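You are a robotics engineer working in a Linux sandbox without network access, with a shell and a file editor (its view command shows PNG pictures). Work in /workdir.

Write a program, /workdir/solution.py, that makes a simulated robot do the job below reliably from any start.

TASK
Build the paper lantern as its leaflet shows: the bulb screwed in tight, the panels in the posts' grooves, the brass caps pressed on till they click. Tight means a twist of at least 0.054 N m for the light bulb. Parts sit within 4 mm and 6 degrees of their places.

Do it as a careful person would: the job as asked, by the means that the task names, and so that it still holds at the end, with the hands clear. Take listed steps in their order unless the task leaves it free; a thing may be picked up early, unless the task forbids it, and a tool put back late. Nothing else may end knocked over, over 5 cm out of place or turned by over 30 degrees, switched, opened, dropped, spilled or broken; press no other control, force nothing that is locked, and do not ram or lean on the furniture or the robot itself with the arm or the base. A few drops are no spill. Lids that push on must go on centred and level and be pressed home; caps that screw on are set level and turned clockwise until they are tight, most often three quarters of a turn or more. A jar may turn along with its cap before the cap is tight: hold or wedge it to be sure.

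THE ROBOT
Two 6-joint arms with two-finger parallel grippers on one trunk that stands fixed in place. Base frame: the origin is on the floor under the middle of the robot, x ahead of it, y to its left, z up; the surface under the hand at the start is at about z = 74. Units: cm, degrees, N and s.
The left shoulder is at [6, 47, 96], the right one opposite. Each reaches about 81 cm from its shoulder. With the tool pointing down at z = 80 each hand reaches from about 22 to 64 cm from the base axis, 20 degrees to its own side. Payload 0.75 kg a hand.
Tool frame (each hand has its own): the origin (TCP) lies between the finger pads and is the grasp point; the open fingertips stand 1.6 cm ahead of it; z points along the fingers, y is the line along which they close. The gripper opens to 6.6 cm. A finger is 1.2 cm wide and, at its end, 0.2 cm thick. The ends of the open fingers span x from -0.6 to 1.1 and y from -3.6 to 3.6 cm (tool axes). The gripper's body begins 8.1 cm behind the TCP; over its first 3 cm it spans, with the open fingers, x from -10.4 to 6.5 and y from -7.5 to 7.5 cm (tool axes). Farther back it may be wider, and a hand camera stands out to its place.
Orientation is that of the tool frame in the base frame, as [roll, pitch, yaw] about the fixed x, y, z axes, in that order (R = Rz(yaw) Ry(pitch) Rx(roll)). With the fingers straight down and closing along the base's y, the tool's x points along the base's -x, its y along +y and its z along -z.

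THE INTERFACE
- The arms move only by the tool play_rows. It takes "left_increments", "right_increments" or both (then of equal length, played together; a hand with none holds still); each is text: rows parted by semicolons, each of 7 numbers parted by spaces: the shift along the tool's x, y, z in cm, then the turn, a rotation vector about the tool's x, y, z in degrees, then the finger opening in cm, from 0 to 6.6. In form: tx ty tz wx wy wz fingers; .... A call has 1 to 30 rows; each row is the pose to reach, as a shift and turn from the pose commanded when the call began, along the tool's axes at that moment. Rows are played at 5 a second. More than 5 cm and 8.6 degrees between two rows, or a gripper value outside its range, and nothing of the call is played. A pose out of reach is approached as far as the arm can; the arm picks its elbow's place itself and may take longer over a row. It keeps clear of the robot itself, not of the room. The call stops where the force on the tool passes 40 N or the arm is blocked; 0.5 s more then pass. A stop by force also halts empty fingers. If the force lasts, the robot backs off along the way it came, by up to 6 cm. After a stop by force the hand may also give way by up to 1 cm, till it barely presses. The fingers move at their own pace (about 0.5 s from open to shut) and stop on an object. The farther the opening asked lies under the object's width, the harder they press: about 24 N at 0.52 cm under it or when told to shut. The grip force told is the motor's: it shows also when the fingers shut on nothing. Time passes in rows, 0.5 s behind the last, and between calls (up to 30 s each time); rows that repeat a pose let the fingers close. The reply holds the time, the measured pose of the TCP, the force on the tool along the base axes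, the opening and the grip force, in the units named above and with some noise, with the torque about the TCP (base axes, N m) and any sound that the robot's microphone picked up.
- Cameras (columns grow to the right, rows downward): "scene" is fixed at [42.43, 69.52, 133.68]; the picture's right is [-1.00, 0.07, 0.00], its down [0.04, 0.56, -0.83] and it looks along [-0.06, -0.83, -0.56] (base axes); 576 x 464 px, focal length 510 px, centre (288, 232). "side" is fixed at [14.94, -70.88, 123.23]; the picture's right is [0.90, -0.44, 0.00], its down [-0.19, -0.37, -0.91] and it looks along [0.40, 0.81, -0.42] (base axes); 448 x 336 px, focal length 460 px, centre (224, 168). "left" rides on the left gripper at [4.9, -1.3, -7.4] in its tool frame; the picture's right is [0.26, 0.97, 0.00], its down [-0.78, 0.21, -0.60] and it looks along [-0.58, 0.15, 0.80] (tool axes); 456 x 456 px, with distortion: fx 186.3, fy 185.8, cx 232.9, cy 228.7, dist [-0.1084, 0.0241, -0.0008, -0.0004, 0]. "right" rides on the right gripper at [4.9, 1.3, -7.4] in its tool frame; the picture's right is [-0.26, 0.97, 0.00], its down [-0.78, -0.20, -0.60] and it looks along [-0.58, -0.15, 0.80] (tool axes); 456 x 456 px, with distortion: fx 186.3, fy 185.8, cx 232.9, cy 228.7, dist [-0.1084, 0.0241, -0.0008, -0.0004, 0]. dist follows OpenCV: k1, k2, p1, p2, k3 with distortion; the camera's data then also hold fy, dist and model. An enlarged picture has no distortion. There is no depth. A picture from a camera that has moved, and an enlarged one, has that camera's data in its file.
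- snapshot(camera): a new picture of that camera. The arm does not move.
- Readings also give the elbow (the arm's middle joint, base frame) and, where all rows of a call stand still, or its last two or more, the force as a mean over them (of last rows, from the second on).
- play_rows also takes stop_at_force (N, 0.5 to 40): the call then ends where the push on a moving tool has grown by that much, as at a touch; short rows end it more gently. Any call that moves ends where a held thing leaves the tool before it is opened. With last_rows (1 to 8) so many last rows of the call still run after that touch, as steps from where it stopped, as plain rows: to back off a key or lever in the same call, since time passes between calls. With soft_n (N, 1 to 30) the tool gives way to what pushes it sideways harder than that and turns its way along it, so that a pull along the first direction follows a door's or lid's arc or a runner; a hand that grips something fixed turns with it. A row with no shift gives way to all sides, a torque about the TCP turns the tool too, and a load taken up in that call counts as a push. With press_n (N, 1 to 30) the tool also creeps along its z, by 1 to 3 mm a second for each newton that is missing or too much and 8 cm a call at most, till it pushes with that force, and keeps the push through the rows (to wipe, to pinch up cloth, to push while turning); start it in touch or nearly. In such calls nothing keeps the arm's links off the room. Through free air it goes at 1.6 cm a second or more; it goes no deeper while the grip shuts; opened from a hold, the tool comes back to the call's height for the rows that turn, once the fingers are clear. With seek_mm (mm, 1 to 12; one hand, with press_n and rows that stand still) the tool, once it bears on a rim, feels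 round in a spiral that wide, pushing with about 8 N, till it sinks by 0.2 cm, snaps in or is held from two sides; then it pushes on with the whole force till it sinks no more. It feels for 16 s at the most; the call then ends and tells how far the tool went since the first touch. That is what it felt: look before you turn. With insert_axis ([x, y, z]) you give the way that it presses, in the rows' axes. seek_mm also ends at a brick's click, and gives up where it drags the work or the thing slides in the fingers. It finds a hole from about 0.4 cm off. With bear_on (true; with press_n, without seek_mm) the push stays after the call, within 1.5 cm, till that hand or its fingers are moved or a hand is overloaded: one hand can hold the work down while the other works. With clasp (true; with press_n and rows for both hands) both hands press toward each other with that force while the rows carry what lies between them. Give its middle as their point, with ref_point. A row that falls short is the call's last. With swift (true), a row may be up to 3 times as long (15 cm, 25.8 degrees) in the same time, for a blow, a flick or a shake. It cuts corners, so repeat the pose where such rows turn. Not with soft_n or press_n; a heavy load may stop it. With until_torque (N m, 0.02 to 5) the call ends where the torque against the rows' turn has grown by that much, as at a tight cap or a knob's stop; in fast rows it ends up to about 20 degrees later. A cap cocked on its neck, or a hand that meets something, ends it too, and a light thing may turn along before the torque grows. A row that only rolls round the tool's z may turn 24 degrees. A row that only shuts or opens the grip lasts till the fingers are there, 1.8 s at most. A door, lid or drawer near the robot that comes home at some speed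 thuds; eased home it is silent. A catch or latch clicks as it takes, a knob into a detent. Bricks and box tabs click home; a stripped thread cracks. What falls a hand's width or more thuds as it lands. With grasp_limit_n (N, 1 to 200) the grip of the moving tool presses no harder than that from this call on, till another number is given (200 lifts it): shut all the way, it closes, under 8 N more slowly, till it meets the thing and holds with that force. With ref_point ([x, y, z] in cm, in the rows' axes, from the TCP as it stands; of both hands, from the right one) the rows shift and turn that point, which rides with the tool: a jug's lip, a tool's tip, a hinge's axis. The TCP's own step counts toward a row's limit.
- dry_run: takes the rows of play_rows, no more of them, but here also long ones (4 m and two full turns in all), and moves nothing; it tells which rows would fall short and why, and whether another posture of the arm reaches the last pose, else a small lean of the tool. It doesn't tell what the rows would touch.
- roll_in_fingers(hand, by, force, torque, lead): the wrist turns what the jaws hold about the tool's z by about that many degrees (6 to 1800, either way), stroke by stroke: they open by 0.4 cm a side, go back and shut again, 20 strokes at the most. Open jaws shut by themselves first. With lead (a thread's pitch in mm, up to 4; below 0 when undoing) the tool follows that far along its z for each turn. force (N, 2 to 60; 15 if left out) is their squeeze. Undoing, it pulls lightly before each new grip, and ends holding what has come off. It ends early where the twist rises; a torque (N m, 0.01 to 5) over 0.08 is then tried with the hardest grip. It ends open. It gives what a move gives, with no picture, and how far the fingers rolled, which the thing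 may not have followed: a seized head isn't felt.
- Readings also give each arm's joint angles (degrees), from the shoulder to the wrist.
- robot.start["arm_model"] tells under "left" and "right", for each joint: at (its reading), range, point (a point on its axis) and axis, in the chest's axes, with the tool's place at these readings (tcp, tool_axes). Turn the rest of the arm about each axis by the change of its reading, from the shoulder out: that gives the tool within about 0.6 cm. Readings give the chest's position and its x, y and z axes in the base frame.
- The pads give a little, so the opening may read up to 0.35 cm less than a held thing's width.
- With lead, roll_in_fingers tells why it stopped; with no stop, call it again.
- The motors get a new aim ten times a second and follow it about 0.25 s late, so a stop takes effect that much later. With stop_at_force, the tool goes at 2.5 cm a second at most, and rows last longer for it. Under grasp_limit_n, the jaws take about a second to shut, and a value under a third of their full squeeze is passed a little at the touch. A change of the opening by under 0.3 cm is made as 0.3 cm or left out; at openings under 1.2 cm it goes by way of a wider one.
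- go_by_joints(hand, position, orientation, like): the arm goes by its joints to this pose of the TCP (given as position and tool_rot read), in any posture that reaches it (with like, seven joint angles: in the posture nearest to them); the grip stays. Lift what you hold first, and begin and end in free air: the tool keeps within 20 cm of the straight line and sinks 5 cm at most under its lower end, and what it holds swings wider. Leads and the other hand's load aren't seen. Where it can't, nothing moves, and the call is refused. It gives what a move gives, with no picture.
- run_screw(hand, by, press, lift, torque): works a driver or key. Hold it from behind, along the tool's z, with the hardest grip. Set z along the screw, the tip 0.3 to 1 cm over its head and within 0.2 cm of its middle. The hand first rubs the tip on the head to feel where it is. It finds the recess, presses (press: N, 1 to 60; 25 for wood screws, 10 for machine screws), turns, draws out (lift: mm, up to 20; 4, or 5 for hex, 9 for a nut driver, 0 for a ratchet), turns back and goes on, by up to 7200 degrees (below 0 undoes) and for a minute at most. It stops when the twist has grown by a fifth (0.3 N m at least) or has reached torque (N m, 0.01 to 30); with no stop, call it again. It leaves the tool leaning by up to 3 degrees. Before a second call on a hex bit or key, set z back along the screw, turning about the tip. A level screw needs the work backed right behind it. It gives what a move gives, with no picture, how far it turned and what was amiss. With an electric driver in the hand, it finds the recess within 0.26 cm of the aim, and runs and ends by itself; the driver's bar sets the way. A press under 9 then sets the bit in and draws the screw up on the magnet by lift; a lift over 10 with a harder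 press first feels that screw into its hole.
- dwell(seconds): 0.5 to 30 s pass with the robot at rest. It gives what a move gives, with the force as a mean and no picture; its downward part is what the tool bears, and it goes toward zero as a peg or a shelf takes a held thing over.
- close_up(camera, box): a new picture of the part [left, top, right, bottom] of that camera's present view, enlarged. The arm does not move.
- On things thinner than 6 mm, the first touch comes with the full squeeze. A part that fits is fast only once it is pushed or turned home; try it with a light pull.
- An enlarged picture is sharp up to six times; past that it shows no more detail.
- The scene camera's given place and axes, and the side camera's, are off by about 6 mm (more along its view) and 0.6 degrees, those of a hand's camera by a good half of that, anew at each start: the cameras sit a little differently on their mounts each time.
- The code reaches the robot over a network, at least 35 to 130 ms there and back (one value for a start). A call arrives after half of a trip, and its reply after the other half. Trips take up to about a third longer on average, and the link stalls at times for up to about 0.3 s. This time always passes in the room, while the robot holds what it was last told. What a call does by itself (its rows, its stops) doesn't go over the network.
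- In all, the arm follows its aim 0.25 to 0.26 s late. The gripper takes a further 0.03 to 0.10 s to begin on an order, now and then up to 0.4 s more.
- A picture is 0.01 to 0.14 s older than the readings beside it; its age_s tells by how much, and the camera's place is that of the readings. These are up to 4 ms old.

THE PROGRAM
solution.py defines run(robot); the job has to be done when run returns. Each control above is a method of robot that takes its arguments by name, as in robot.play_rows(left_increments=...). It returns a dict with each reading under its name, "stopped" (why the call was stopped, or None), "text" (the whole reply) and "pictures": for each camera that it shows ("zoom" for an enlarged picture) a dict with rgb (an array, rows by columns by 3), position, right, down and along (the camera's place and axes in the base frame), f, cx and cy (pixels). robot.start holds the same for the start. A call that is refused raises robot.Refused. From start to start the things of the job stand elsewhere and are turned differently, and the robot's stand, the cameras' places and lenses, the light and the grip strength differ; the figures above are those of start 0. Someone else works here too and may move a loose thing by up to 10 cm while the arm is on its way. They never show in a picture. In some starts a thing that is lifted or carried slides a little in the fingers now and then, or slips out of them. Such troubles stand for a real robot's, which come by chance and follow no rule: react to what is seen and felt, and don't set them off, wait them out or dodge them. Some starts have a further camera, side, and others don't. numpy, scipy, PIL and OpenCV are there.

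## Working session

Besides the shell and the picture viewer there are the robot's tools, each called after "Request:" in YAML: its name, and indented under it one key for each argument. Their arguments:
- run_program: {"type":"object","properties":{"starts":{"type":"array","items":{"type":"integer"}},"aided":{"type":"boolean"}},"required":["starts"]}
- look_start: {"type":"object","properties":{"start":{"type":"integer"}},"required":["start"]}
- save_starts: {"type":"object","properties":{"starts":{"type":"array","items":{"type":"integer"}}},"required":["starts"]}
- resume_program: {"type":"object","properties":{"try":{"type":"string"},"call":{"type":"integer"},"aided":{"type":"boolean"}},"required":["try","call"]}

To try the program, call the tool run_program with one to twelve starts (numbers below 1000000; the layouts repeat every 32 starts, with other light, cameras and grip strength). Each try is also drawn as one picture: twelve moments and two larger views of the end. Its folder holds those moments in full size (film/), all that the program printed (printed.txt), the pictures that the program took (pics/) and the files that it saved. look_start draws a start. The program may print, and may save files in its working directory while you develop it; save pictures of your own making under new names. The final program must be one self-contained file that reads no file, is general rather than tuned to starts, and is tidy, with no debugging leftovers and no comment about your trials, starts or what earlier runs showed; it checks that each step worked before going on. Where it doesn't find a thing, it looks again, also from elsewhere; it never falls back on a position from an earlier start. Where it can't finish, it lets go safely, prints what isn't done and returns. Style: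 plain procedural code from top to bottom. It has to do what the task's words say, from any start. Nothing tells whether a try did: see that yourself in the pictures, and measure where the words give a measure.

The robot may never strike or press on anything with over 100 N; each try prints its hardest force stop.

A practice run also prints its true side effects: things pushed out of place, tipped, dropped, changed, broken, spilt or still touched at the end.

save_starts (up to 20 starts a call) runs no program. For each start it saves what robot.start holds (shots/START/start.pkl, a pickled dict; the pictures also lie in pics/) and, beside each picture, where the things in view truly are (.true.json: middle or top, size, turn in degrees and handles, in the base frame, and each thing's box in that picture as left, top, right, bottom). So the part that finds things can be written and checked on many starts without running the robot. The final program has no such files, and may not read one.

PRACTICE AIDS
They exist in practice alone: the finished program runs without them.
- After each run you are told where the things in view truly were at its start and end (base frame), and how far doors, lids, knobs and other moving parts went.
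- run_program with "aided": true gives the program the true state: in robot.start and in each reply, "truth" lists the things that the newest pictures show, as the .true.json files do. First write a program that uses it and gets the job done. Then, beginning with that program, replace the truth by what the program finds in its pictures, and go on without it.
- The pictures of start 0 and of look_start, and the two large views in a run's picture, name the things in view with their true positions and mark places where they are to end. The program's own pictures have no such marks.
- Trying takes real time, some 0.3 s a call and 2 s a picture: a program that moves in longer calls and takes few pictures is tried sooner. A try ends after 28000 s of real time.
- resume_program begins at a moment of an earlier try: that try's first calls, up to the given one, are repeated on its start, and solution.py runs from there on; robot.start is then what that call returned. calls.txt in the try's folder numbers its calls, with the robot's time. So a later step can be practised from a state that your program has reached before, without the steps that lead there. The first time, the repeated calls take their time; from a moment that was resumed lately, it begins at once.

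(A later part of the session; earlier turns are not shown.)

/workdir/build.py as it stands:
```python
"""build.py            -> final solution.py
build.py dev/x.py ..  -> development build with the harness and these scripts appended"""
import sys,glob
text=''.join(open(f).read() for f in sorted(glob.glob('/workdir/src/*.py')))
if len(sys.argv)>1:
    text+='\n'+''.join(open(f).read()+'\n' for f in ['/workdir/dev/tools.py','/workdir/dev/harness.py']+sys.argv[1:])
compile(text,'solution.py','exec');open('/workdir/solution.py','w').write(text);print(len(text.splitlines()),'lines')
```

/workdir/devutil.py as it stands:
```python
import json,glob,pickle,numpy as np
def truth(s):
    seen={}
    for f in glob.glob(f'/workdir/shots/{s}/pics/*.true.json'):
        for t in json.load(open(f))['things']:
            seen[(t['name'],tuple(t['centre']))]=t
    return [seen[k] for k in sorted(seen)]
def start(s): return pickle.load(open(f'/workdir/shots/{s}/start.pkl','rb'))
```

```bash
cd /workdir && cat src/l_job.py src/k_site.py
```

```text
# ---------------------------------------------------------------- the job

SETTERS = {"bulb": set_bulb, "post": set_post, "panel": set_panel, "frame": set_top_frame, "cap": set_cap}


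def park(cell):
    for hand in HANDS:
        travel(cell, hand, PARKED[hand], opening=None if cell["arms"][hand]["holds"] else 6.6)


def find(cell, names):
    missing = find_parts(cell, [name for name in names if name not in cell["poses"]])
    insist(not missing, " and ".join(missing) + " not found")


def survey(cell):
    """Finds the kit, and learns from the base where the hands and the cameras really are."""
    persist(cell, find, ["base"])
    for camera in fixed_cameras(cell):
        look(cell, camera, ["base"], round_about(corners_of(cell, "base"), 3))
    persist(cell, find, ["racks"])
    set_scenery(cell)
    fill_racks(cell)
    for hand in HANDS:
        persist(cell, calibrate, hand)
        travel(cell, hand, PARKED[hand])
    persist(cell, locate_racks)
    persist(cell, read_grooves)
    park(cell)
    persist(cell, check_places, ["base"])
    persist(cell, find, KIT)


def next_pair(cell, kind):
    """Which part to fit next and where, so that the others can still be fitted; seats far from the arms come first."""
    names = [name for name in KIT if kind_of(name) == kind and name not in cell["fitted"].values()]
    seats = [k for k in range(len(GOALS[kind])) if (kind, k) not in cell["fitted"]]
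    for name in names:
        if holder_of(cell, name):
            return name, cell["bound for"]
    goals = [seat(cell, local) for local in GOALS[kind]]
    moves = {(name, k): best_move(cell, name, goals[k], drop_costs(goals[k]), RISE[kind]) for name in names for k in seats}
    floor = -3 * RELAY_COST if kind in RESTS else -40
    pairs = max((list(zip(names, order)) for order in itertools.permutations(seats)),
                key=lambda pairs: sum(max(moves[pair][0], floor) for pair in pairs))
    name, cell["bound for"] = max(pairs, key=lambda pair: max(moves[pair][0], -100) / 3 + np.linalg.norm(
        goals[pair[1]][0, :2, 3] - SHOULDER[moves[pair][1]][:2, 3]) * (kind == "post"))
    return name, cell["bound for"]


def is_seated(cell, name, k):
    """Looks whether a part that has been let go of is at its seat."""
    kind, parent, points = kind_of(name), cell["parents"][name], shape_of(name)["boxes"][0]
    seen = (sharpen(cell, name, parent, points, 0.1, [parent, name])[name]
            or sharpen(cell, name, parent, points, 0.1, [parent, name], nearest_free_hand(cell, name))[name])
    if not seen:
        lose(cell, name)
    offset = inverse(on_frame(cell, GOALS[kind][k][0]) if kind == "cap" else seat(cell, GOALS[kind][k][0])) @ pose_of(cell, name)
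    return bool(seen) and np.linalg.norm(offset[:3, 3]) < (0.7 if kind in LYING else 0.4) and offset[2, 2] > np.cos(10 * DEG)


def fit_next(cell, kind):
    locate_lost(cell)
    name, k = next_pair(cell, kind)
    SETTERS[kind](cell, name, k)
    insist(is_seated(cell, name, k), f"{name} is not at its seat")
    cell["fitted"][kind, k] = name


def back_off(cell):
    """Opens empty hands and takes the hands out of close quarters."""
    for hand in HANDS:
        arm, tool = cell["arms"][hand], pose_of(cell, hand)
        if gaps(arm_at(cell, hand, joints(cell, hand)[None]), room(cell))[0] < 1:
            if not arm["holds"]:
                set_fingers(cell, hand, min(6.6, max(arm["opening"], arm["width"] + 1.2)))
            go_straight(cell, hand, shift(0, 0, 2) @ tool if arm["holds"] else tool @ shift(0, 0, -3))


def persist(cell, step, *arguments):
    """Does a step, and begins it again where it meets trouble. Gives what the step gives."""
    for attempt in range(5):
        try:
            if attempt:
                back_off(cell)
            return step(cell, *arguments)
        except RuntimeError as trouble:
            print(f"Trouble: {trouble}.")
    raise RuntimeError("a step has failed again and again")


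def build(cell, done):
    for hand in HANDS:
        restate_aim(cell, hand)
    set_scenery(cell)
    park(cell)
    survey(cell)
    persist(cell, set_base, choose_site(cell))
    for kind, seats in GOALS.items():
        for _ in seats:
            persist(cell, fit_next, kind)
            if kind == "cap":
                persist(cell, press_cap, list(cell["fitted"].values())[-1])
        if kind == "bulb":
            persist(cell, screw_bulb)
        done.append(kind)


def give_up(cell):
    """Puts what a hand still holds back where it came from."""
    for hand in HANDS:
        name = cell["arms"][hand]["holds"]
        if name:
            pose, parent = cell["rested"][name]
            put_down(cell, hand, pose_of(cell, parent) @ pose)


def run(robot):
    cell, done = start_cell(robot), []
    for stage, arguments in ((build, [done]), (give_up, []), (back_off, []), (park, [])):
        try:
            stage(cell, *arguments)
        except (RuntimeError, robot.Refused) as trouble:
            print(f"Stopped: {trouble}.")
    left = [kind for kind in GOALS if kind not in done]
    print("Not done: " + ", ".join(left) + "." if left else "The lantern is built.")


# ---------------------------------------------------------------- a site where the arms can build
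# The base seldom lies where all its sides can be reached. It is too heavy for an outstretched arm to
# lift, so it is slid to a better site, once what is in the way has been moved.

HOPELESS = 100.0


def imagine_built(cell, site, kind):
    """The cell as it will be, with the base at a site, when the parts of a kind have their turn."""
    trial = copy_of(cell)
    trial["poses"]["base"] = site
    for earlier in list(GOALS)[:list(GOALS).index(kind)]:
        for name, goals in zip(parts(cell, earlier), GOALS[earlier]):
            trial["poses"][name], trial["parents"][name] = goals[0], "base"
    return trial


def fitting_ease(cell, kind, sites, most):
    """For each site, how easily the posts or the panels get there, each to the seat that suits it."""
    names = parts(cell, kind)
    table = np.full((len(names), 4, len(sites)), -HOPELESS)
    for hand in HANDS:
        taking = np.array([ease_of_taking(cell, hand, name) for name in names])
        tried = np.where((taking >= np.sort(taking)[:, -60:-59]) | (most > 0), taking, -np.inf).max(0)
        for k, goals in enumerate(GOALS[kind]):
            goals = goals if most else goals[:2]
            costs = np.tile(drop_costs(goals), len(sites))[:, None]
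            there = ease(cell, hand, names[0], (sites[:, None] @ goals).reshape(-1, 4, 4), "held", tried - costs, RISE[kind], most)
            there = there.reshape(len(sites), len(goals), -1).max(1) - np.where(np.isfinite(tried), tried, 0)
            table[:, k] = np.maximum(table[:, k], (taking[:, None] + there).max(2))
    return np.max([table[range(len(names)), order].sum(0) for order in itertools.permutations(range(4), len(names))], 0)


def distances_to(bodies, sites):
    return gaps([(sites, SHAPES["base"]["boxes"])], box_list(bodies))


def body_of(cell, name):
    return [(pose_of(cell, name), shape_of(name)["boxes"])]


def fixed_bodies(cell):
    return cell["scenery"] + loose_bodies(cell, parts(cell, "base", *RESTS))


def base_path(cell, site):
    """Poses through which the base can slide to a site, clear of the racks and of as many loose parts as may be."""
    start, share = levelled(pose_of(cell, "base"), site[2, 3]), np.linspace(0, 1, 9)
    angle = wrap(heading(site[:3, 0]) - heading(start[:3, 0]), np.pi / 2)
    early, late = np.clip(2 * share, 0, 1), np.clip(2 * share - 1, 0, 1)
    bow, paths, costs = 1 - np.abs(1 - 2 * share), [], []
    for aside in [np.zeros(3), *(3.5 * turn_z(all_round(8))[:, :3, 0])]:
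        for moving, turning in ((share, share), (late, early), (early, late)):
            shifts = np.outer(moving, (site - start)[:3, 3] * (1, 1, 0)) + np.outer(bow, aside)
            paths.append(shift(*shifts.T) @ start @ turn_z(turning * angle))
            costs.append(np.linalg.norm(np.diff(shifts, axis=0), axis=1).sum() / 5)
    for bodies, cost in [(fixed_bodies(cell), 100)] + [(body_of(cell, name), RELAY_COST) for name in parts(cell, *RESTS)]:
        distances = distances_to(bodies, np.concatenate(paths)).reshape(len(paths), -1)
        needed = np.minimum(distances[:, [0, -1]].min(1) - 0.05, 1.0)
        costs += cost * (distances.min(1) < np.maximum(needed, 0)) - 0.3 * np.minimum(distances, 2).mean(1)
    return paths[np.argmin(costs)] if np.min(costs) < 50 else None


def sliding_grip(cell, path):
    """How many poses of a path the base can be slid through in one grip, and the ease, the hand and that grip."""
    options = []
    for hand in HANDS:
        scores = np.minimum.accumulate(ease(cell, hand, "base", path, "taken", ease_of_taking(cell, hand, "base"), 0.5))
        options += [(k + 1, row.max(), hand, np.argmax(row)) for k, row in enumerate(scores) if row.max() > -np.inf]
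    return max(options, default=(0, -np.inf, None, None))


def best_taking(cell, name):
    return max(ease_of_taking(cell, hand, name).max() for hand in HANDS)


def in_the_way(cell, path):
    """The loose parts that lie on the base's path, or that could no longer be taken with the lantern at its end."""
    names = []
    for name in parts(cell, *RESTS):
        distances = distances_to(body_of(cell, name), path)
        if distances[-1] < 0.8 or distances.min() < min(0.6, distances[0] - 0.1) or (
                best_taking(imagine_built(cell, path[-1], kind_of(name)), name) < min(-6, best_taking(cell, name) - 2)):
            names.append(name)
    return names


def best_clearing(cell, name, path):
    """The best move that takes a part off the base's path."""
    kept_free = dict(cell, reserved=[(pose, np.array([block(7.5, 7.5, 0, 3)])) for pose in path[::2]]
                     + [(path[-1], np.array([block(9, 9, 0, 20)], float))])
    goals = path[-1] @ np.concatenate(GOALS[kind_of(name)])
    return best_relay(kept_free, name, goals, imagine_built(cell, path[-1], kind_of(name)))


def site_eases(cell, site, stuck):
    """The eases of all that is to be done with the lantern at a site. Those that are soon worked out come first."""
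    for name in stuck:
        yield best_taking(imagine_built(cell, site, kind_of(name)), name) / 2
    clear, path = copy_of(cell), base_path(cell, site)
    yield -10 * HOPELESS * (path is None)
    if path is None:
        return
    for name in in_the_way(cell, path):
        yield best_clearing(cell, name, path)[0] if name == "frame" else best_taking(cell, name) - RELAY_COST
        del clear["poses"][name]
    for name in set(parts(clear, *RESTS)) - set(stuck):
        yield best_taking(imagine_built(clear, site, kind_of(name)), name) / 2
    if not np.allclose(site, pose_of(cell, "base")):
        yield -RELAY_COST - np.linalg.norm((path[-1] - path[0])[:3, 3]) / 8 - HOPELESS * (sliding_grip(clear, path)[0] < 3)
    over = site @ shift(0, 0, BULB_TIGHT + 6.5)
    yield -HOPELESS * (max(free_stroke(imagine_built(clear, site, "bulb"), hand, over)[0] for hand in HANDS) < 50 * DEG)
    for kind in ("panel", "post"):
        yield fitting_ease(imagine_built(clear, site, kind), kind, site[None], 1200)[0]


def likely_sites(cell):
    """The sites at which the base has room, with a rough ease for each."""
    sites = (shift(*table_spots(cell, 1.5).T)[:, None] @ turn_z(all_round(6, np.pi / 2))).reshape(-1, 4, 4)
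    nearest = apply(inverse(pose_of(cell, "racks")) @ sites, np.c_[7 * CORNERS, np.zeros(4)])[..., 0].min(1)
    sites = np.r_[[pose_of(cell, "base")], sites[(nearest > TABLE_EDGE) & (distances_to(fixed_bodies(cell), sites) > 0.9)]]
    upright = (sites @ shift(0, 0, BULB_TIGHT + 5.5))[:, None] @ tool_turn(all_round(3), 0)
    scores = np.max([reach_ease(cell, hand, upright, 1, 35 * DEG).max(1) for hand in HANDS], 0)
    sites, scores = sites[np.isfinite(scores)], scores[np.isfinite(scores)]
    for name in parts(cell, *RESTS):
        cost = 20 if name == "frame" else RELAY_COST if best_taking(cell, name) > -np.inf else HOPELESS
        scores -= cost * np.clip((3 - distances_to(body_of(cell, name), sites)) / 2, 0, 1)
    unbuilt = imagine_built(cell, shift(0, 0, -50), "panel")
    scores += np.concatenate([fitting_ease(unbuilt, "panel", sites[k:k + 200], 0) for k in range(0, len(sites), 200)])
    return sites, scores + RELAY_COST * np.isclose(sites, pose_of(cell, "base")).all((1, 2))


def choose_site(cell):
    """Tries the likely sites, those unlike the ones tried before first, till no better one is to be expected."""
    sites, scores = likely_sites(cell)
    stuck = [name for name in parts(cell, *RESTS) if best_taking(cell, name) == -np.inf]
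    best, best_ease, likeness = pose_of(cell, "base"), -10 * HOPELESS, np.zeros(len(sites))
    for count in range(min(len(sites), 300)):
        k = np.argmax(scores - likeness)
        if scores.max() - 7 < best_ease or (count > 14 and best_ease > -HOPELESS):
            break
        total = 0
        for term in site_eases(cell, sites[k], stuck):
            total += max(term, -10 * HOPELESS if term > -np.inf else -HOPELESS)
            if total < best_ease:
                break
        if total > best_ease:
            best, best_ease = sites[k], total
        turns = np.abs(wrap(heading(sites[:, :3, 0]) - heading(sites[k, :3, 0]), np.pi / 2))
        likeness = np.maximum(likeness, 6 * (np.linalg.norm(sites[:, :2, 3] - sites[k, :2, 3], axis=1) + 10 * turns < 4))
        scores[k] = -np.inf
    return best


def clear_path(cell, path):
    for _ in range(16):
        locate_lost(cell)
        names = [name for name in parts(cell, *GOALS) if holder_of(cell, name)] or in_the_way(cell, path)
        if not names:
            return
        (score, hand, grip, place), name = max(((best_clearing(cell, name, path), name) for name in names),
                                               key=lambda move: move[0][0])
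        insist(score > -np.inf, f"{name} cannot be moved out of the way")
        if holder_of(cell, name):
            put_down(cell, hand, place)
        else:
            pick_up(cell, hand, name, grip)


def path_length(path):
    """How far a corner of the base is from where the path would bring it."""
    return np.linalg.norm(apply(path[-1], FRAME_HOLES) - apply(path[0], FRAME_HOLES), axis=1).max()


def watch_base(cell, against):
    loosen(cell, "base", doubt((0.15, 0.15, 0.1), (1, 1, 7)))
    return sharpen(cell, "base", against, FRAME_HOLES, 0.1, ["base"], rounds=2)["base"] or find_turned(cell)


def slide_base(cell, path):
    """Takes the base by its socket and draws it along a path. The hand bears its weight, or it would not turn."""
    count, _, hand, grip = sliding_grip(cell, path)
    insist(count > 1, "the base is out of reach")
    take_hold(cell, hand, "base", grip)
    make_room(cell, hand, posture(shoulder(cell, hand), tool_for(cell, hand, path[:count])))
    ease_in(cell, hand, (path[0], 0 * Z))
    site, pull = path[-1], np.zeros(3)
    for _ in range(7):
        path = base_path(cell, site) if watch_base(cell, hand) else None
        count = 0 if path is None or path_length(path) < 0.5 else sliding_grip(cell, path)[0]
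        if count < 2:
            break
        path = path[1:count if path_length(path) < 7 else min(count, 5)]
        if ease_in(cell, hand, *[(shift(*pull) @ place, 0 * Z) for place in path])["stopped"]:
            break
        pull = np.clip(pull / 2 + (path[-1] - pose_of(cell, "base"))[:3, 3] * (0.7, 0.7, 0), -1.5, 1.5)
    place = levelled(pose_of(cell, "base"), site[2, 3])
    ease_in(cell, hand, (place, -WEIGHT["base"] * Z))
    let_go(cell, hand, place, resting_doubt("base", place, 0.4, 4))
    if not (sharpen(cell, "base", None, FRAME_HOLES, 0.05, ["base"], rounds=3)["base"] or find_turned(cell)):
        lose(cell, "base")


def set_base(cell, site):
    """Brings the base to the site, or as near to it as a few grips do."""
    for _ in range(4):
        locate_lost(cell)
        path = base_path(cell, site)
        insist(path is not None, "the base cannot be slid to its site")
        clear_path(cell, path)
        if path_length(path) < 0.9:
            return
        if np.allclose(path[0], pose_of(cell, "base"), atol=0.3):
            slide_base(cell, path)
    locate_lost(cell)
```

```bash
cd /workdir && cat dev/s_full.py && cat lg && python3 build.py dev/s_full.py && wc -l solution.py
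```

```text
_survey=survey
def survey(cell):
    try: _survey(cell)
    finally:
        if 'base' in cell['poses'] and 'racks' in cell['poses']: compare(cell)
    checkpoint(cell,'surveyed')
run=guarded(run)
#!/bin/bash
# lg RUN [see] : the log of a run, without the ordinary sightings
for f in /workdir/runs/$1*/log.txt; do echo "== $f"; if [ -n "$2" ]; then cat $f; else awk '!/   see /||/REJECTED|WIDER/' $f; fi | sed 's/np.float64//g' | cut -c1-230; done
2802 lines
2802 solution.py
```

Request:
run_program:
  starts: [0,1,2,4]
  aided: true

```text
start 0: the program ran to its end; ended at 1179 s after 603 calls; force stops 0; side effects: none; picture: runs/029_start0/film.png
truly, at the start (base frame, cm): lantern base middle [49.4, 0.5, 76.4], turned 94.0 degrees; lantern post middle [35.5, 23.3, 82.8], turned -90.0 degrees; lantern post middle [35.5, 18.1, 82.8], turned 90.0 degrees; lantern post middle [35.5, 12.9, 82.8], turned 0.0 degrees; lantern post middle [35.5, 7.7, 82.8], turned -90.0 degrees; paper panel middle [47.3, 20.0, 81.1], turned -90.0 degrees; paper panel middle [51.7, 20.0, 81.1], turned -90.0 degrees; paper panel middle [55.3, 20.0, 81.1], turned -90.0 degrees; paper panel middle [59.7, 20.0, 81.1], turned -90.0 degrees; lantern top frame middle [54.3, -17.5, 76.3], turned -88.0 degrees; light bulb middle [41.3, -21.4, 75.5], turned 72.0 degrees; brass post cap middle [32.6, 1.3, 74.8], turned -7.0 degrees; brass post cap middle [42.9, 22.5, 74.8], turned 21.0 degrees; brass post cap middle [29.8, -8.8, 74.8], turned 36.0 degrees; brass post cap middle [62.2, -6.9, 74.8], turned -163.0 degrees; yellow valve middle [36.6, -29.3, 78.2], turned -90.0 degrees
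truly, at the end (base frame, cm): lantern base middle [45.7, 5.1, 76.4], turned 88.0 degrees; lantern post middle [51.3, 10.4, 83.6], turned 179.0 degrees; lantern post middle [50.9, -0.4, 83.6], turned 88.0 degrees; lantern post middle [40.1, -0.1, 83.6], turned -1.0 degrees; lantern post middle [40.4, 10.7, 83.6], turned -91.0 degrees; paper panel middle [45.5, -0.2, 83.5], turned -2.0 degrees; paper panel middle [40.3, 5.3, 83.5], turned -92.0 degrees; paper panel middle [45.9, 10.5, 83.5], turned -2.0 degrees; paper panel middle [51.1, 4.9, 83.5], turned -92.0 degrees; lantern top frame middle [45.6, 5.1, 92.6], turned -92.0 degrees; light bulb middle [45.7, 5.1, 80.7], turned -84.0 degrees; brass post cap middle [51.3, 10.4, 92.7], turned 134.0 degrees; brass post cap middle [40.4, 10.7, 92.7], turned 120.0 degrees; brass post cap middle [50.9, -0.4, 92.7], turned -116.0 degrees; brass post cap middle [40.0, -0.2, 92.7], turned 178.0 degrees; tube shield middle [36.6, -34.8, 78.3], turned 90.0 degrees
The lantern is built.

start 1: the program ran to its end; ended at 1123 s after 556 calls; force stops 0; side effects: none; picture: runs/029_start1/film.png
truly, at the start (base frame, cm): lantern base middle [54.1, -18.1, 76.4], turned -177.0 degrees; lantern post middle [35.5, 3.3, 82.8], turned -90.0 degrees; lantern post middle [35.5, -1.9, 82.8], turned 90.0 degrees; lantern post middle [35.5, -7.1, 82.8], turned 0.0 degrees; lantern post middle [35.5, -12.3, 82.8], turned -90.0 degrees; paper panel middle [47.3, 0.0, 81.1], turned -90.0 degrees; paper panel middle [51.7, 0.0, 81.1], turned -90.0 degrees; paper panel middle [55.3, 0.0, 81.1], turned -90.0 degrees; paper panel middle [59.7, 0.0, 81.1], turned -90.0 degrees; lantern top frame middle [55.1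, -36.8, 76.3], turned -112.0 degrees; light bulb middle [31.8, -36.8, 75.5], turned 71.0 degrees; brass post cap middle [43.0, -27.9, 74.8], turned -53.0 degrees; brass post cap middle [41.8, 6.1, 74.8], turned 105.0 degrees; brass post cap middle [38.3, -30.0, 74.8], turned -10.0 degrees; brass post cap middle [37.3, -18.5, 74.8], turned -93.0 degrees; carousel platter middle [49.5, 21.5, 76.3], turned -90.0 degrees
truly, at the end (base frame, cm): lantern base middle [45.1, -17.0, 76.4], turned -180.0 degrees; lantern post middle [39.7, -22.4, 83.6], turned 0.0 degrees; lantern post middle [50.5, -11.5, 83.6], turned -180.0 degrees; lantern post middle [50.5, -22.3, 83.6], turned 90.0 degrees; lantern post middle [39.7, -11.6, 83.6], turned -90.0 degrees; paper panel middle [45.1, -11.6, 83.5], turned -180.0 degrees; paper panel middle [50.5, -16.9, 83.5], turned -90.0 degrees; paper panel middle [45.1, -22.4, 83.5], turned -180.0 degrees; paper panel middle [39.7, -17.0, 83.5], turned -90.0 degrees; lantern top frame middle [45.1, -16.9, 92.6], turned 90.0 degrees; light bulb middle [45.1, -17.0, 80.7], turned 47.0 degrees; brass post cap middle [39.7, -11.6, 92.7], turned -180.0 degrees; brass post cap middle [50.5, -11.5, 92.7], turned 89.0 degrees; brass post cap middle [39.7, -22.4, 92.7], turned 71.0 degrees; brass post cap middle [50.5, -22.3, 92.7], turned 90.0 degrees; carousel column middle [33.5, 43.0, 77.6], turned 90.0 degrees
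Trouble: bulb is no longer in the hand.
Trouble: cap 2 has moved.
The lantern is built.

start 2: the program ran to its end; ended at 917 s after 493 calls; force stops 0; side effects: none; picture: runs/029_start2/film.png
truly, at the start (base frame, cm): lantern base middle [49.7, 3.8, 76.4], turned 143.0 degrees; lantern post middle [35.5, 23.3, 82.8], turned -90.0 degrees; lantern post middle [35.5, 18.1, 82.8], turned 90.0 degrees; lantern post middle [35.5, 12.9, 82.8], turned 0.0 degrees; lantern post middle [35.5, 7.7, 82.8], turned -90.0 degrees; paper panel middle [47.3, 20.0, 81.1], turned -90.0 degrees; paper panel middle [51.7, 20.0, 81.1], turned -90.0 degrees; paper panel middle [55.3, 20.0, 81.1], turned -90.0 degrees; paper panel middle [59.7, 20.0, 81.1], turned -90.0 degrees; lantern top frame middle [52.0, -16.2, 76.3], turned -97.0 degrees; light bulb middle [39.2, -13.3, 75.5], turned -69.0 degrees; brass post cap middle [31.2, -12.1, 74.8], turned 54.0 degrees; brass post cap middle [40.0, -20.6, 74.8], turned 67.0 degrees; brass post cap middle [62.8, -3.3, 74.8], turned -24.0 degrees; brass post cap middle [30.6, -4.7, 74.8], turned 25.0 degrees; yellow valve middle [36.6, -29.3, 78.2], turned -90.0 degrees
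truly, at the end (base frame, cm): lantern base middle [45.8, 6.3, 76.4], turned 178.0 degrees; lantern post middle [51.4, 11.5, 83.6], turned 178.0 degrees; lantern post middle [51.0, 0.7, 83.6], turned 88.0 degrees; lantern post middle [40.7, 12.0, 83.6], turned -92.0 degrees; lantern post middle [40.2, 1.2, 83.6], turned -2.0 degrees; paper panel middle [46.1, 11.7, 83.5], turned -2.0 degrees; paper panel middle [40.4, 6.6, 83.5], turned -92.0 degrees; paper panel middle [51.2, 6.2, 83.5], turned -92.0 degrees; paper panel middle [45.6, 0.9, 83.5], turned -2.0 degrees; lantern top frame middle [45.8, 6.3, 92.6], turned -93.0 degrees; light bulb middle [45.8, 6.3, 80.7], turned -87.0 degrees; brass post cap middle [51.0, 0.7, 92.8], turned -19.0 degrees; brass post cap middle [40.0, -20.6, 74.8], turned 67.0 degrees; brass post cap middle [62.8, -3.3, 74.8], turned -24.0 degrees; brass post cap middle [30.6, -4.7, 74.8], turned 25.0 degrees; tube shield middle [36.6, -34.8, 78.3], turned 90.0 degrees
Trouble: cap 2 has not clicked.
Trouble: cap 2 has not clicked.
Trouble: cap 2 has not clicked.
Trouble: cap 2 has not clicked.
Trouble: cap 2 has not clicked.
Stopped: a step has failed again and again.
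Not done: cap.

start 4: the program ran to its end; ended at 1013 s after 533 calls; force stops 0; side effects: none; picture: runs/029_start4/film.png
truly, at the start (base frame, cm): lantern base middle [47.7, 3.8, 76.4], turned -102.0 degrees; lantern post middle [35.5, 23.3, 82.8], turned -90.0 degrees; lantern post middle [35.5, 18.1, 82.8], turned 90.0 degrees; lantern post middle [35.5, 12.9, 82.8], turned 0.0 degrees; lantern post middle [35.5, 7.7, 82.8], turned -90.0 degrees; paper panel middle [47.3, 20.0, 81.1], turned -90.0 degrees; paper panel middle [51.7, 20.0, 81.1], turned -90.0 degrees; paper panel middle [55.3, 20.0, 81.1], turned -90.0 degrees; paper panel middle [59.7, 20.0, 81.1], turned -90.0 degrees; lantern top frame middle [48.7, -15.7, 76.3], turned -4.0 degrees; light bulb middle [60.3, 6.6, 75.5], turned -100.0 degrees; brass post cap middle [42.1, 23.9, 74.8], turned 54.0 degrees; brass post cap middle [32.2, -0.8, 74.8], turned 5.0 degrees; brass post cap middle [30.7, 3.2, 74.8], turned 84.0 degrees; brass post cap middle [34.1, -11.6, 74.8], turned 112.0 degrees; yellow valve middle [36.6, -29.3, 78.2], turned -90.0 degrees
truly, at the end (base frame, cm): lantern base middle [44.8, 5.1, 76.4], turned -96.0 degrees; lantern post middle [50.7, 10.0, 83.6], turned 174.0 degrees; lantern post middle [49.6, -0.8, 83.6], turned 84.0 degrees; lantern post middle [38.8, 0.3, 83.6], turned -6.0 degrees; lantern post middle [39.9, 11.0, 83.6], turned -96.0 degrees; paper panel middle [45.4, 10.5, 83.5], turned -5.0 degrees; paper panel middle [39.4, 5.7, 83.5], turned -96.0 degrees; paper panel middle [50.1, 4.6, 83.5], turned -96.0 degrees; paper panel middle [44.3, -0.3, 83.5], turned -6.0 degrees; lantern top frame middle [44.8, 5.2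, 92.6], turned 84.0 degrees; light bulb middle [44.8, 5.1, 80.7], turned -86.0 degrees; brass post cap middle [42.1, 23.9, 74.8], turned 54.0 degrees; brass post cap middle [32.2, -0.8, 74.8], turned 5.0 degrees; brass post cap middle [30.7, 3.2, 74.8], turned 84.0 degrees; brass post cap middle [49.6, -0.8, 92.8], turned -129.0 degrees; tube shield middle [36.6, -34.8, 78.3], turned 90.0 degrees
Trouble: cap 2 has not clicked.
Trouble: cap 2 has not clicked.
Trouble: cap 2 has not clicked.
Trouble: cap 2 has not clicked.
Trouble: cap 2 has not clicked.
Stopped: a step has failed again and again.
Not done: cap.
```

```bash
cd /workdir && ./lg 029_start2 | tail -70; cat src/j_steps.py | sed -n '/^def pressing_pose/,$p'
```

```text
[344 674s]   -> ease_in mm [ 0.4  0.3 -2.8] deg [ 0.3 -0.2  0.3] F [0. 0. 0.] read [ 1.1 -0.6  2.6]
[346 683s]   -> ease_in mm [ 0.   1.8 -1.8] deg [ 0.1 -0.1 -0.3] F [0. 0. 0.] read [-10.    5.6  -1.9]
[347 687s]   -> ease_in mm [-1.1  1.7 -1.2] deg [ 0.2 -0.  -0. ] F [0. 0. 0.] read [-5.2  2.8 -1. ]
[348 693s]   -> ease_in mm [-0.6  0.7 -2.1] deg [ 0.2 -0.  -0.2] F [0. 0. 0.] read [-10.7   5.5  -2.7]
[350 693s]   -> line_up base sd 0.035 mm [ -0.9 -53.7 148.9] deg [ 0.1  0.1 -0.5]
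[350 693s]   -> in_grooves True [[[10.22, -0.11], [0.42, 0.05]], [[0.01, 0.59], [0.09, 10.39]]]
[351 695s]   -> ease_in mm [ 0.2 -0.  -0.4] deg [ 0.  -0.   0.2] F [-0. -0. -0.] read [ 1.1 -1.   2.1]
[352 697s]   -> ease_in mm [ 1.3  0.3 -0.5] deg [-0.  -0.1  0.5] F [-0. -0. -0.] read [ 1.6 -1.4  2.5]
[353 698s]   -> ease_in mm [ 0.9 -0.3  1.5] deg [-0.  -0.   0.2] F [-0. -0. -1.] read [-5.3  3.1  6.5]
[353 698s] let_go left panel 3 [50.8   5.93 76.97] yaw 87.6 tilt 0.1 lean -50 az -92
[357 701s]   -> is_seated panel 3 2 True mm [-0.5 -0.2  0.2] deg [  -0.1   -0.  -179.7]
[357 701s] CHECKPOINT fit_next 8
[357 701s] ===== fit_next panel
[357 701s] pick_up left panel 4 lean -50 az -92 at [-0.56  0.   12.87] [59.17 19.74 74.44] yaw 89.7 tilt 1.6
[367 712s]   -> line_up None sd 0.204 mm [592.5 196.1 787.2] deg [ 1.1  1.4 89.3]
[367 712s]   -> pick_up width 0.38
[371 725s]   -> line_up base sd 0.030 mm [-63.7  -5.5 199.8] deg [ 0.3 -0.  78.7]
[372 728s]   -> hover mm [-1.8 -0.3  0.5] deg [ 0.2  0.1 -0.2]
[373 729s]   -> ease_in mm [-0.7  0.1 -0. ] deg [ 0.1 -0.   0.1] F [0. 0. 0.] read [ 1.  -0.9  3.1]
[375 737s]   -> ease_in mm [-0.5 -1.2 -1.3] deg [-0.2  0.1  0. ] F [0. 0. 0.] read [-4.7  8.9 -2.4]
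[376 741s]   -> ease_in mm [-2.1 -1.6 -0.1] deg [-0.3  0.1 -0.1] F [0. 0. 0.] read [-3.5  8.6 -1.4]
[377 747s]   -> ease_in mm [-0.8 -1.  -0.7] deg [-0.1  0.   0.3] F [0. 0. 0.] read [-5.  10.6 -2. ]
[379 747s]   -> line_up base sd 0.025 mm [-53.9  -0.9 149.9] deg [-0.   0.1 90.4]
[379 747s]   -> in_grooves True [[[0.65, -0.02], [10.44, -0.26]], [[0.03, 10.22], [-0.01, 0.42]]]
[380 750s]   -> ease_in mm [-1.   1.   0.5] deg [ 0.1  0.1 -0.1] F [-0. -0. -0.] read [ 1.1 -0.8  2.8]
[381 751s]   -> ease_in mm [-1.4  0.6  0.7] deg [0.1 0.1 0.2] F [-0. -0. -0.] read [ 0.7 -0.5  3.1]
[382 753s]   -> ease_in mm [0.2 1.5 1.3] deg [ 0.  -0.1 -0.3] F [-0. -0. -1.] read [-0.4 -1.7  6.4]
[382 753s] let_go left panel 4 [45.04  0.53 76.95] yaw 177.1 tilt 0.1 lean -50 az -3
[385 756s]   -> is_seated panel 4 1 True mm [ 0.3  0.3 -0.1] deg [ 0.5  0.1 -0.2]
[385 756s] CHECKPOINT fit_next 9
[385 756s] ===== fit_next frame
[385 756s] pick_up right frame lean 10 az 83 at [0.3  0.   4.08] [ 51.46 -16.62  74.  ] yaw 82.8 tilt 0.1
[392 767s]   -> line_up None sd 0.200 mm [ 514.5 -166.1  782.7] deg [-0.1 -0.1 82.6]
[392 767s]   -> pick_up width 1.31
[392 767s] put_down right [ 55.34 -16.27  74.08] yaw 0.0 tilt 0.0
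[396 772s]   -> line_up None sd 0.118 mm [ 554.6 -162.8  787.5] deg [ 0.3 -0.   0.3]
[397 774s]   -> hover mm [ 0.4 -1.1  0.2] deg [ 0.1 -0.2  0.2]
[398 775s]   -> ease_in mm [-3.1 -2.   0.1] deg [-0.3  0.5 -0.1] F [-0. -0. -2.] read [-6.4 -4.9  8.1]
[398 775s] let_go right frame [ 55.04 -16.47  74.09] yaw -0.1 tilt 0.6 lean 10 az -5
[401 778s] pick_up right frame lean 50 az 0 at [0.19 0.   4.26] [ 55.14 -16.47  74.08] yaw -0.3 tilt 0.1
[409 794s]   -> line_up None sd 0.117 mm [ 551.4 -165.9  783.6] deg [-0.4  0.1 -0.1]
[409 794s]   -> pick_up width 1.31
[413 802s]   -> line_up base sd 0.030 mm [  1.8   0.1 210.9] deg [ 0.  -0.9 -0.2]
[418 808s]   -> hover mm [-0.3 -0.  -0.4] deg [-0.2  0.1  0.1]
[419 810s]   -> ease_in mm [ 0.8  1.9 -0.1] deg [ 0.3 -0.2  0.1] F [0. 0. 0.] read [-3.5 -3.3  1.1]
[420 811s]   -> ease_in mm [-0.6  0.9  1.1] deg [-0.2  0.3  0.2] F [-0. -0. -2.] read [0.7 0.3 5.7]
[421 811s]   -> line_up base sd 0.100 mm [ -0.8   1.2 163.4] deg [-0.1  0.   0.1]
[421 811s] let_go right frame [45.18  6.05 90.36] yaw 87.5 tilt 0.1 lean 50 az 87
[424 815s]   -> is_seated frame 0 True mm [-0.3  1.1  0.4] deg [0.2 0.1 0.2]
[424 815s] CHECKPOINT fit_next 10
[424 815s] ===== fit_next cap
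[424 815s] pick_up right cap 2 lean -29 az -96 at [-0.67  0.    2.03] [ 29.72 -13.47  74.84] yaw 54.0 tilt 89.2
[431 833s]   -> line_up None sd 0.119 mm [ 307.8 -139.6  793.6] deg [-65.6  75.   65. ]
[431 833s]   -> pick_up width 1.60
[434 840s]   -> line_up frame sd 0.037 mm [-55.3 -56.7  34.9] deg [  0.7   0.9 -15. ]
[437 844s]   -> hover mm [0.1 0.7 0.3] deg [-0.1 -0.   0. ]
[438 846s]   -> ease_in mm [-1.7  0.4 -3.4] deg [-0.3  0.3 -0.1] F [-0.  -0.  -1.5] read [-0.1  0.5  2.8]
[439 846s]   -> line_up frame sd 0.098 mm [-56.1 -53.7  11.2] deg [ -0.4   0.1 -15. ]
[439 846s] let_go right cap 2 [50.25  0.27 91.55] yaw 72.1 tilt 0.6 lean 62 az 71
[442 849s]   -> is_seated cap 2 2 True mm [0.4 1.8 3.1] deg [  0.6   2.3 -15. ]
[442 849s] CHECKPOINT fit_next 11
[442 849s] ===== press_cap cap 2
[452 864s] !! Trouble: cap 2 has not clicked.
[462 876s] !! Trouble: cap 2 has not clicked.
[471 887s] !! Trouble: cap 2 has not clicked.
[481 899s] !! Trouble: cap 2 has not clicked.
[491 911s] !! Trouble: cap 2 has not clicked.
[491 911s] !! Stopped: a step has failed again and again.
[493 917s] !! Not done: cap.
[493 917s] END real 1442s cpu 120s
def pressing_pose(cell, name):
    """The hand and its pose, with the fingertips on top of a cap, in which the wrist gives way least to a push."""
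    azimuth, lean = combinations(all_round(12), np.arange(-30, 41, 10) * DEG)
    top = apply(pose_of(cell, name), 2.5 * Z)
    tools, options = shift(*top) @ tool_turn(azimuth, lean) @ shift(*-TIPS), []
    for hand in HANDS:
        qs = posture(shoulder(cell, hand), tools)
        scores = reach_ease(cell, hand, tools, 1.5, 25 * DEG) - (lean / (20 * DEG)) ** 2 - joint_travel(cell, hand, qs) / 200
        for k in np.flatnonzero(np.isfinite(scores) & (clearance(cell, hand, tools, 1.2, room(cell, [name])) > 0.5)):
            bending = (torques(link_poses(shoulder(cell, hand), qs[k]), top, 20 * Z) / STIFFNESS)[3:]
            options.append((scores[k] - np.linalg.norm(bending) / (2 * DEG), hand, k))
    insist(options, f"{name} is out of reach")
    return max(options)[1], tools[max(options)[2]]


def press_cap(cell, name):
    """Presses on a cap with the fingertips, harder step by step and without drifting, till it snaps home."""
    if not cell["snaps"]:
        hand, tool = pressing_pose(cell, name)
        grip = inverse(pose_of(cell, name)) @ tool
        let_sway(cell)
        reach_for(cell, hand, name, shift(0, 0, 1) @ grip, 0.5)
        set_fingers(cell, hand, 0.6)
        tool = pose_of(cell, name) @ grip
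        push(cell, hand, [(tool, -2 * Z)], 0.5)
        rest, against = apply(pose_of(cell, hand), TIPS), np.zeros(3)
        for force in range(5, 33, 3):
            stopped = push(cell, hand, [(shift(*against) @ tool, -force * Z)], 0.6)["stopped"]
            drift = apply(pose_of(cell, hand), TIPS) - rest
            if cell["snaps"] or stopped or drift[2] < -0.9:
                break
            against -= drift * (1, 1, 0)
        push(cell, hand, [(tool, 0 * Z)], 1.0)
        go_straight(cell, hand, shift(0, 0, 3) @ tool, opening=2.4)
    insist(cell["snaps"], f"{name} has not clicked")
    cell["poses"][name][2, 3] = PLATE
```

```bash
cd /workdir && ./lg 029_start4 | tail -60; ./lg 029_start0 | grep -i -A12 "press_cap" | head -80
```

```text
[400 785s]   -> ease_in mm [-0.4  1.9 -0.6] deg [ 0.3 -0.1  0.2] F [0. 0. 0.] read [ 1.6 -1.2  3.1]
[402 794s]   -> ease_in mm [-0.3  1.5 -0.3] deg [ 0.2 -0.1 -0.1] F [0. 0. 0.] read [-9.7  5.2 -3.5]
[403 799s]   -> ease_in mm [ 0.7 -1.4  0.6] deg [-0.2 -0.1  0.2] F [0. 0. 0.] read [-9.8  5.2 -2.2]
[404 805s]   -> ease_in mm [ 1.6 -0.9  0.2] deg [ 0.  -0.1 -0.1] F [0. 0. 0.] read [-10.3   5.2  -2.9]
[406 805s]    see 406 side post 3 q0.78 n97 s2 WIDER [-0.   -0.1   0.03] [-1.6  0.8  0.5]
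[406 805s]   -> line_up base sd 0.064 mm [ -4.  -58.6 147. ] deg [-1.5  2.4  0.3]
[406 805s]   -> in_grooves False [[[9.44, -1.19], [-0.36, -1.01]], [[-0.55, 0.74], [-0.98, 10.51]]]
[408 814s]   -> ease_in mm [ 1.3 -2.  -0.3] deg [-0.2  0.1  0.1] F [0. 0. 0.] read [-10.2   6.3  -2.2]
[410 814s]    see 410 side post 4 q0.41 n30 s1 REJECTED [-0. -0. -0.] [ 0.1 -0.1  0.2]
[410 814s]   -> line_up base sd 0.055 mm [ -2.1 -57.4 142.2] deg [-0.3  2.  -0. ]
[410 814s]   -> in_grooves False [[[10.08, -1.04], [0.29, -0.94]], [[-0.47, 0.86], [-0.64, 10.65]]]
[411 818s]   -> ease_in mm [ 0.6  0.6 -1.7] deg [0.4 0.  0.2] F [0. 0. 0.] read [-10.    6.2  -4.2]
[414 819s]   -> line_up base sd 0.053 mm [ -6.8 -61.2 196.7] deg [ 1.1 -0.8 10.5]
[415 822s]   -> hover mm [-0.8  0.6  0.4] deg [ 0.1  0.  -0.1]
[416 823s]   -> ease_in mm [-0.8 -0.1  1.4] deg [-0.1  0.1 -0.1] F [0. 0. 0.] read [11.7 -7.5  2.8]
[418 832s]   -> ease_in mm [-0.2  1.7 -1.1] deg [ 0.3 -0.   0. ] F [0. 0. 0.] read [-10.6   5.5  -2.7]
[419 836s]   -> ease_in mm [-1.9  1.6 -0.1] deg [ 0.1 -0.   0.1] F [0. 0. 0.] read [-10.9   4.8  -3. ]
[421 844s]   -> ease_in mm [ 0.2  1.7 -0.1] deg [ 0.1 -0.1  0.1] F [0. 0. 0.] read [-9.9  6.1 -3.2]
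[423 844s]    see 423 side post 4 q0.38 n32 s1 REJECTED [-0. -0. -0.] [ 0.1 -0.1  0.2]
[423 844s]   -> line_up base sd 0.054 mm [  1.2 -51.2 150.2] deg [ 0.6 -0.3  0.3]
[423 844s]   -> in_grooves True [[[10.48, -0.1], [0.68, 0.05]], [[0.08, 0.25], [-0.21, 10.05]]]
[424 847s]   -> ease_in mm [-0.7  1.1  1.4] deg [0.3 0.  0.1] F [-0. -0. -0.] read [ 2.9 -1.9  2.2]
[425 848s]   -> ease_in mm [-1.   1.4  0.8] deg [ 0.3  0.1 -0.2] F [-0. -0. -0.] read [ 0.9 -0.5  1.9]
[426 850s]   -> ease_in mm [0.3 0.9 1.5] deg [ 0.1 -0.  -0.2] F [-0. -0. -1.] read [1.3 0.2 4.8]
[426 850s] let_go left panel 3 [49.78  4.88 76.96] yaw 83.9 tilt 0.2 lean -46 az -97
[430 853s]   -> is_seated panel 3 2 True mm [ 0.8  0.3 -0.9] deg [ -0.1   0.1 179.7]
[430 853s] CHECKPOINT fit_next 9
[430 853s] ===== fit_next frame
[430 853s] pick_up right frame lean 40 az -4 at [-0.23  0.    4.22] [ 48.42 -15.56  74.02] yaw 176.1 tilt 0.1
[437 865s]   -> line_up None sd 0.124 mm [ 485.9 -153.2  787.8] deg [  0.3  -0.9 175.9]
[437 865s]   -> pick_up width 1.29
[441 878s]   -> line_up base sd 0.039 mm [  1.6   2.2 210.1] deg [   1.9   -0.2 -179.7]
[442 881s]   -> hover mm [ 0.5 -0.5 -0. ] deg [-0.1  0.4 -0.1]
[443 882s]   -> ease_in mm [ 0.1 -0.6  0.2] deg [-0.3  0.1 -0.2] F [0. 0. 0.] read [-0.8 -0.9  1.9]
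[444 884s]   -> ease_in mm [ 0.3 -0.7  1.6] deg [-0.1 -0.2 -0.1] F [-0. -0. -2.] read [-2.3 -2.8  5.4]
[445 884s]   -> line_up base sd 0.066 mm [ -0.3   1.2 164.1] deg [ -0.2  -0.1 179.8]
[445 884s] let_go right frame [44.33  5.26 90.43] yaw -95.8 tilt 0.3 lean 40 az 84
[448 888s]   -> is_seated frame 0 True mm [-0.5  1.2  0.6] deg [  -0.4    0.5 -179.9]
[448 888s] CHECKPOINT fit_next 10
[448 888s] ===== fit_next cap
[448 888s] pick_up right cap 2 lean 40 az -53 at [-0.92  0.    1.68] [ 34.23 -12.78  74.85] yaw 112.0 tilt 90.3
[459 909s]   -> line_up None sd 0.127 mm [ 346.5 -128.5  793.2] deg [-98.7  46.2  98.3]
[459 909s]   -> pick_up width 1.59
[462 916s]   -> line_up frame sd 0.043 mm [54.1 54.6 36.4] deg [  0.6   1.5 165.1]
[465 920s]   -> hover mm [-0.7 -0.1  0. ] deg [-0.   0.2  0. ]
[466 922s]   -> ease_in mm [-1.8  0.9 -3.5] deg [-0.2  0.4  0.1] F [-0.  -0.  -1.5] read [2.1 1.6 3.5]
[467 922s]   -> line_up frame sd 0.086 mm [55.  54.2 11.7] deg [ -0.8   0.2 165.7]
[467 922s] let_go right cap 2 [49.   -0.85 91.6 ] yaw 69.4 tilt 0.4 lean -50 az 70
[470 926s]    see 470 scene frame q0.60 n957 s48 REJECTED [-0.08  0.04  0.01] [-0.1 -0.   0.1]
[470 926s]   -> is_seated cap 2 2 True mm [0.8 0.2 2.7] deg [  0.6  -0.1 -15. ]
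[470 926s] CHECKPOINT fit_next 11
[470 926s] ===== press_cap cap 2
[480 941s] !! Trouble: cap 2 has not clicked.
[491 955s] !! Trouble: cap 2 has not clicked.
[504 971s] !! Trouble: cap 2 has not clicked.
[517 987s] !! Trouble: cap 2 has not clicked.
[530 1004s] !! Trouble: cap 2 has not clicked.
[530 1004s] !! Stopped: a step has failed again and again.
[533 1013s] !! Not done: cap.
[533 1013s] END real 1689s cpu 140s
[448 908s] ===== press_cap cap 1
[458 927s]    reply play_rows heard: snap
[460 930s] CHECKPOINT press_cap 11
[460 930s] ===== fit_next cap
[460 930s] pick_up right cap 2 lean 39 az 31 at [-0.92  0.    1.68] [63.66 -6.4  74.86] yaw -164.0 tilt 89.4
[467 943s]   -> line_up None sd 0.144 mm [634.1 -60.6 790.5] deg [ 108.3   31.1 -109.1]
[467 943s]   -> pick_up width 1.58
[471 953s]   -> line_up frame sd 0.034 mm [-54.7  55.1  40.2] deg [  0.   -0.5 -89.3]
[472 955s]   -> hover mm [-0.1  0.3  0.2] deg [ 0.1 -0.1  0.2]
[473 956s]   -> ease_in mm [-1.4 -0.9 -3.7] deg [ 0.4  0.8 -0.5] F [-0.  -0.  -1.5] read [1.2 2.9 4.9]
[474 956s]   -> line_up frame sd 0.065 mm [-55.2  55.6  11.5] deg [  2.1   1.3 -90.5]
[474 956s] let_go right cap 2 [39.96  0.08 91.55] yaw -2.3 tilt 2.1 lean -49 az -2
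[477 961s]   -> is_seated cap 2 2 True mm [-0.7  0.5  3. ] deg [ 0.6 -1.1 -0.1]
[477 961s] CHECKPOINT fit_next 12
[477 961s] ===== press_cap cap 2
[488 977s]    reply play_rows heard: snap
[489 979s]    reply play_rows stopped in row 4 (right hand): the held thing left the tool; the commanded pose is now the measured one
[491 981s] CHECKPOINT press_cap 12
[491 981s] ===== fit_next cap
[491 981s] pick_up left cap 3 lean -20 az -174 at [-0.79  0.    1.91] [41.72 22.37 74.86] yaw 20.7 tilt 90.4
[503 1003s]   -> line_up None sd 0.124 mm [415.7 227.4 794.2] deg [-5.  90.8  4.7]
[503 1003s]   -> pick_up width 1.58
[507 1012s]   -> line_up frame sd 0.031 mm [49.4 52.8 43.3] deg [   3.8    0.4 -151.6]
[512 1018s]   -> hover mm [ 0.3 -0.4  0.9] deg [-0.  -0.2 -0. ]
[513 1020s]   -> ease_in mm [-1.2 -0.5 -3.2] deg [ 0.1  0.5 -0.1] F [-0.  -0.  -1.5] read [ 0.2 -1.2  3.7]
[515 1020s]   -> line_up frame sd 0.078 mm [53.1 53.6 12.5] deg [  -2.7   -1.6 -150. ]
[515 1020s] let_go left cap 3 [40.46 10.8  91.6 ] yaw -61.7 tilt 2.4 lean 72 az -60
[518 1023s]   -> is_seated cap 3 1 True mm [-0.5 -0.7  1.9] deg [  2.5   3.5 -60. ]
[518 1023s] CHECKPOINT fit_next 13
[518 1023s] ===== press_cap cap 3
[532 1044s]    reply play_rows heard: snap
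[533 1046s]    reply play_rows stopped in row 4 (left hand): the held thing left the tool; the commanded pose is now the measured one
[535 1048s] CHECKPOINT press_cap 13
[535 1048s] ===== fit_next cap
[535 1048s] pick_up right cap 4 lean -4 az -14 at [-0.95  0.    1.  ] [31.24  1.63 74.85] yaw -13.3 tilt 86.4
[544 1068s]   -> line_up None sd 0.128 mm [314.7  18.5 795.8] deg [ 5.4 92.2 -7. ]
[544 1068s]   -> pick_up width 1.58
[544 1068s] put_down right [35.72 -9.36 74.9 ] yaw 120.0 tilt 90.0
[547 1083s]   -> line_up None sd 0.139 mm [358.2 -91.  796.8] deg [-90.4  51.8  90.6]
[549 1086s]   -> hover mm [-0.8 -0.9  0.3] deg [ 0.3  0.1 -0.2]
[550 1087s]   -> ease_in mm [-1.4 -0.3 -0.4] deg [ 0.1  0.1 -0.1] F [-0. -0. -1.] read [0.7 0.9 5.1]
[550 1087s] let_go right cap 4 [35.77 -9.38 75.04] yaw 119.9 tilt 90.1 lean -4 az 132
[553 1091s] pick_up left cap 4 lean 34 az -35 at [-0.97  0.    1.52] [35.85 -9.33 74.9 ] yaw 118.6 tilt 94.9
[564 1117s]   -> line_up None sd 0.139 mm [364.6 -84.9 794.6] deg [-109.9   34.1  113.4]
[564 1117s]   -> pick_up width 1.61
--
[591 1155s] ===== press_cap cap 4
[598 1170s]    reply play_rows heard: snap
[601 1173s] CHECKPOINT press_cap 14
[603 1179s] !! The lantern is built.
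[603 1179s] END real 1957s cpu 146s
```

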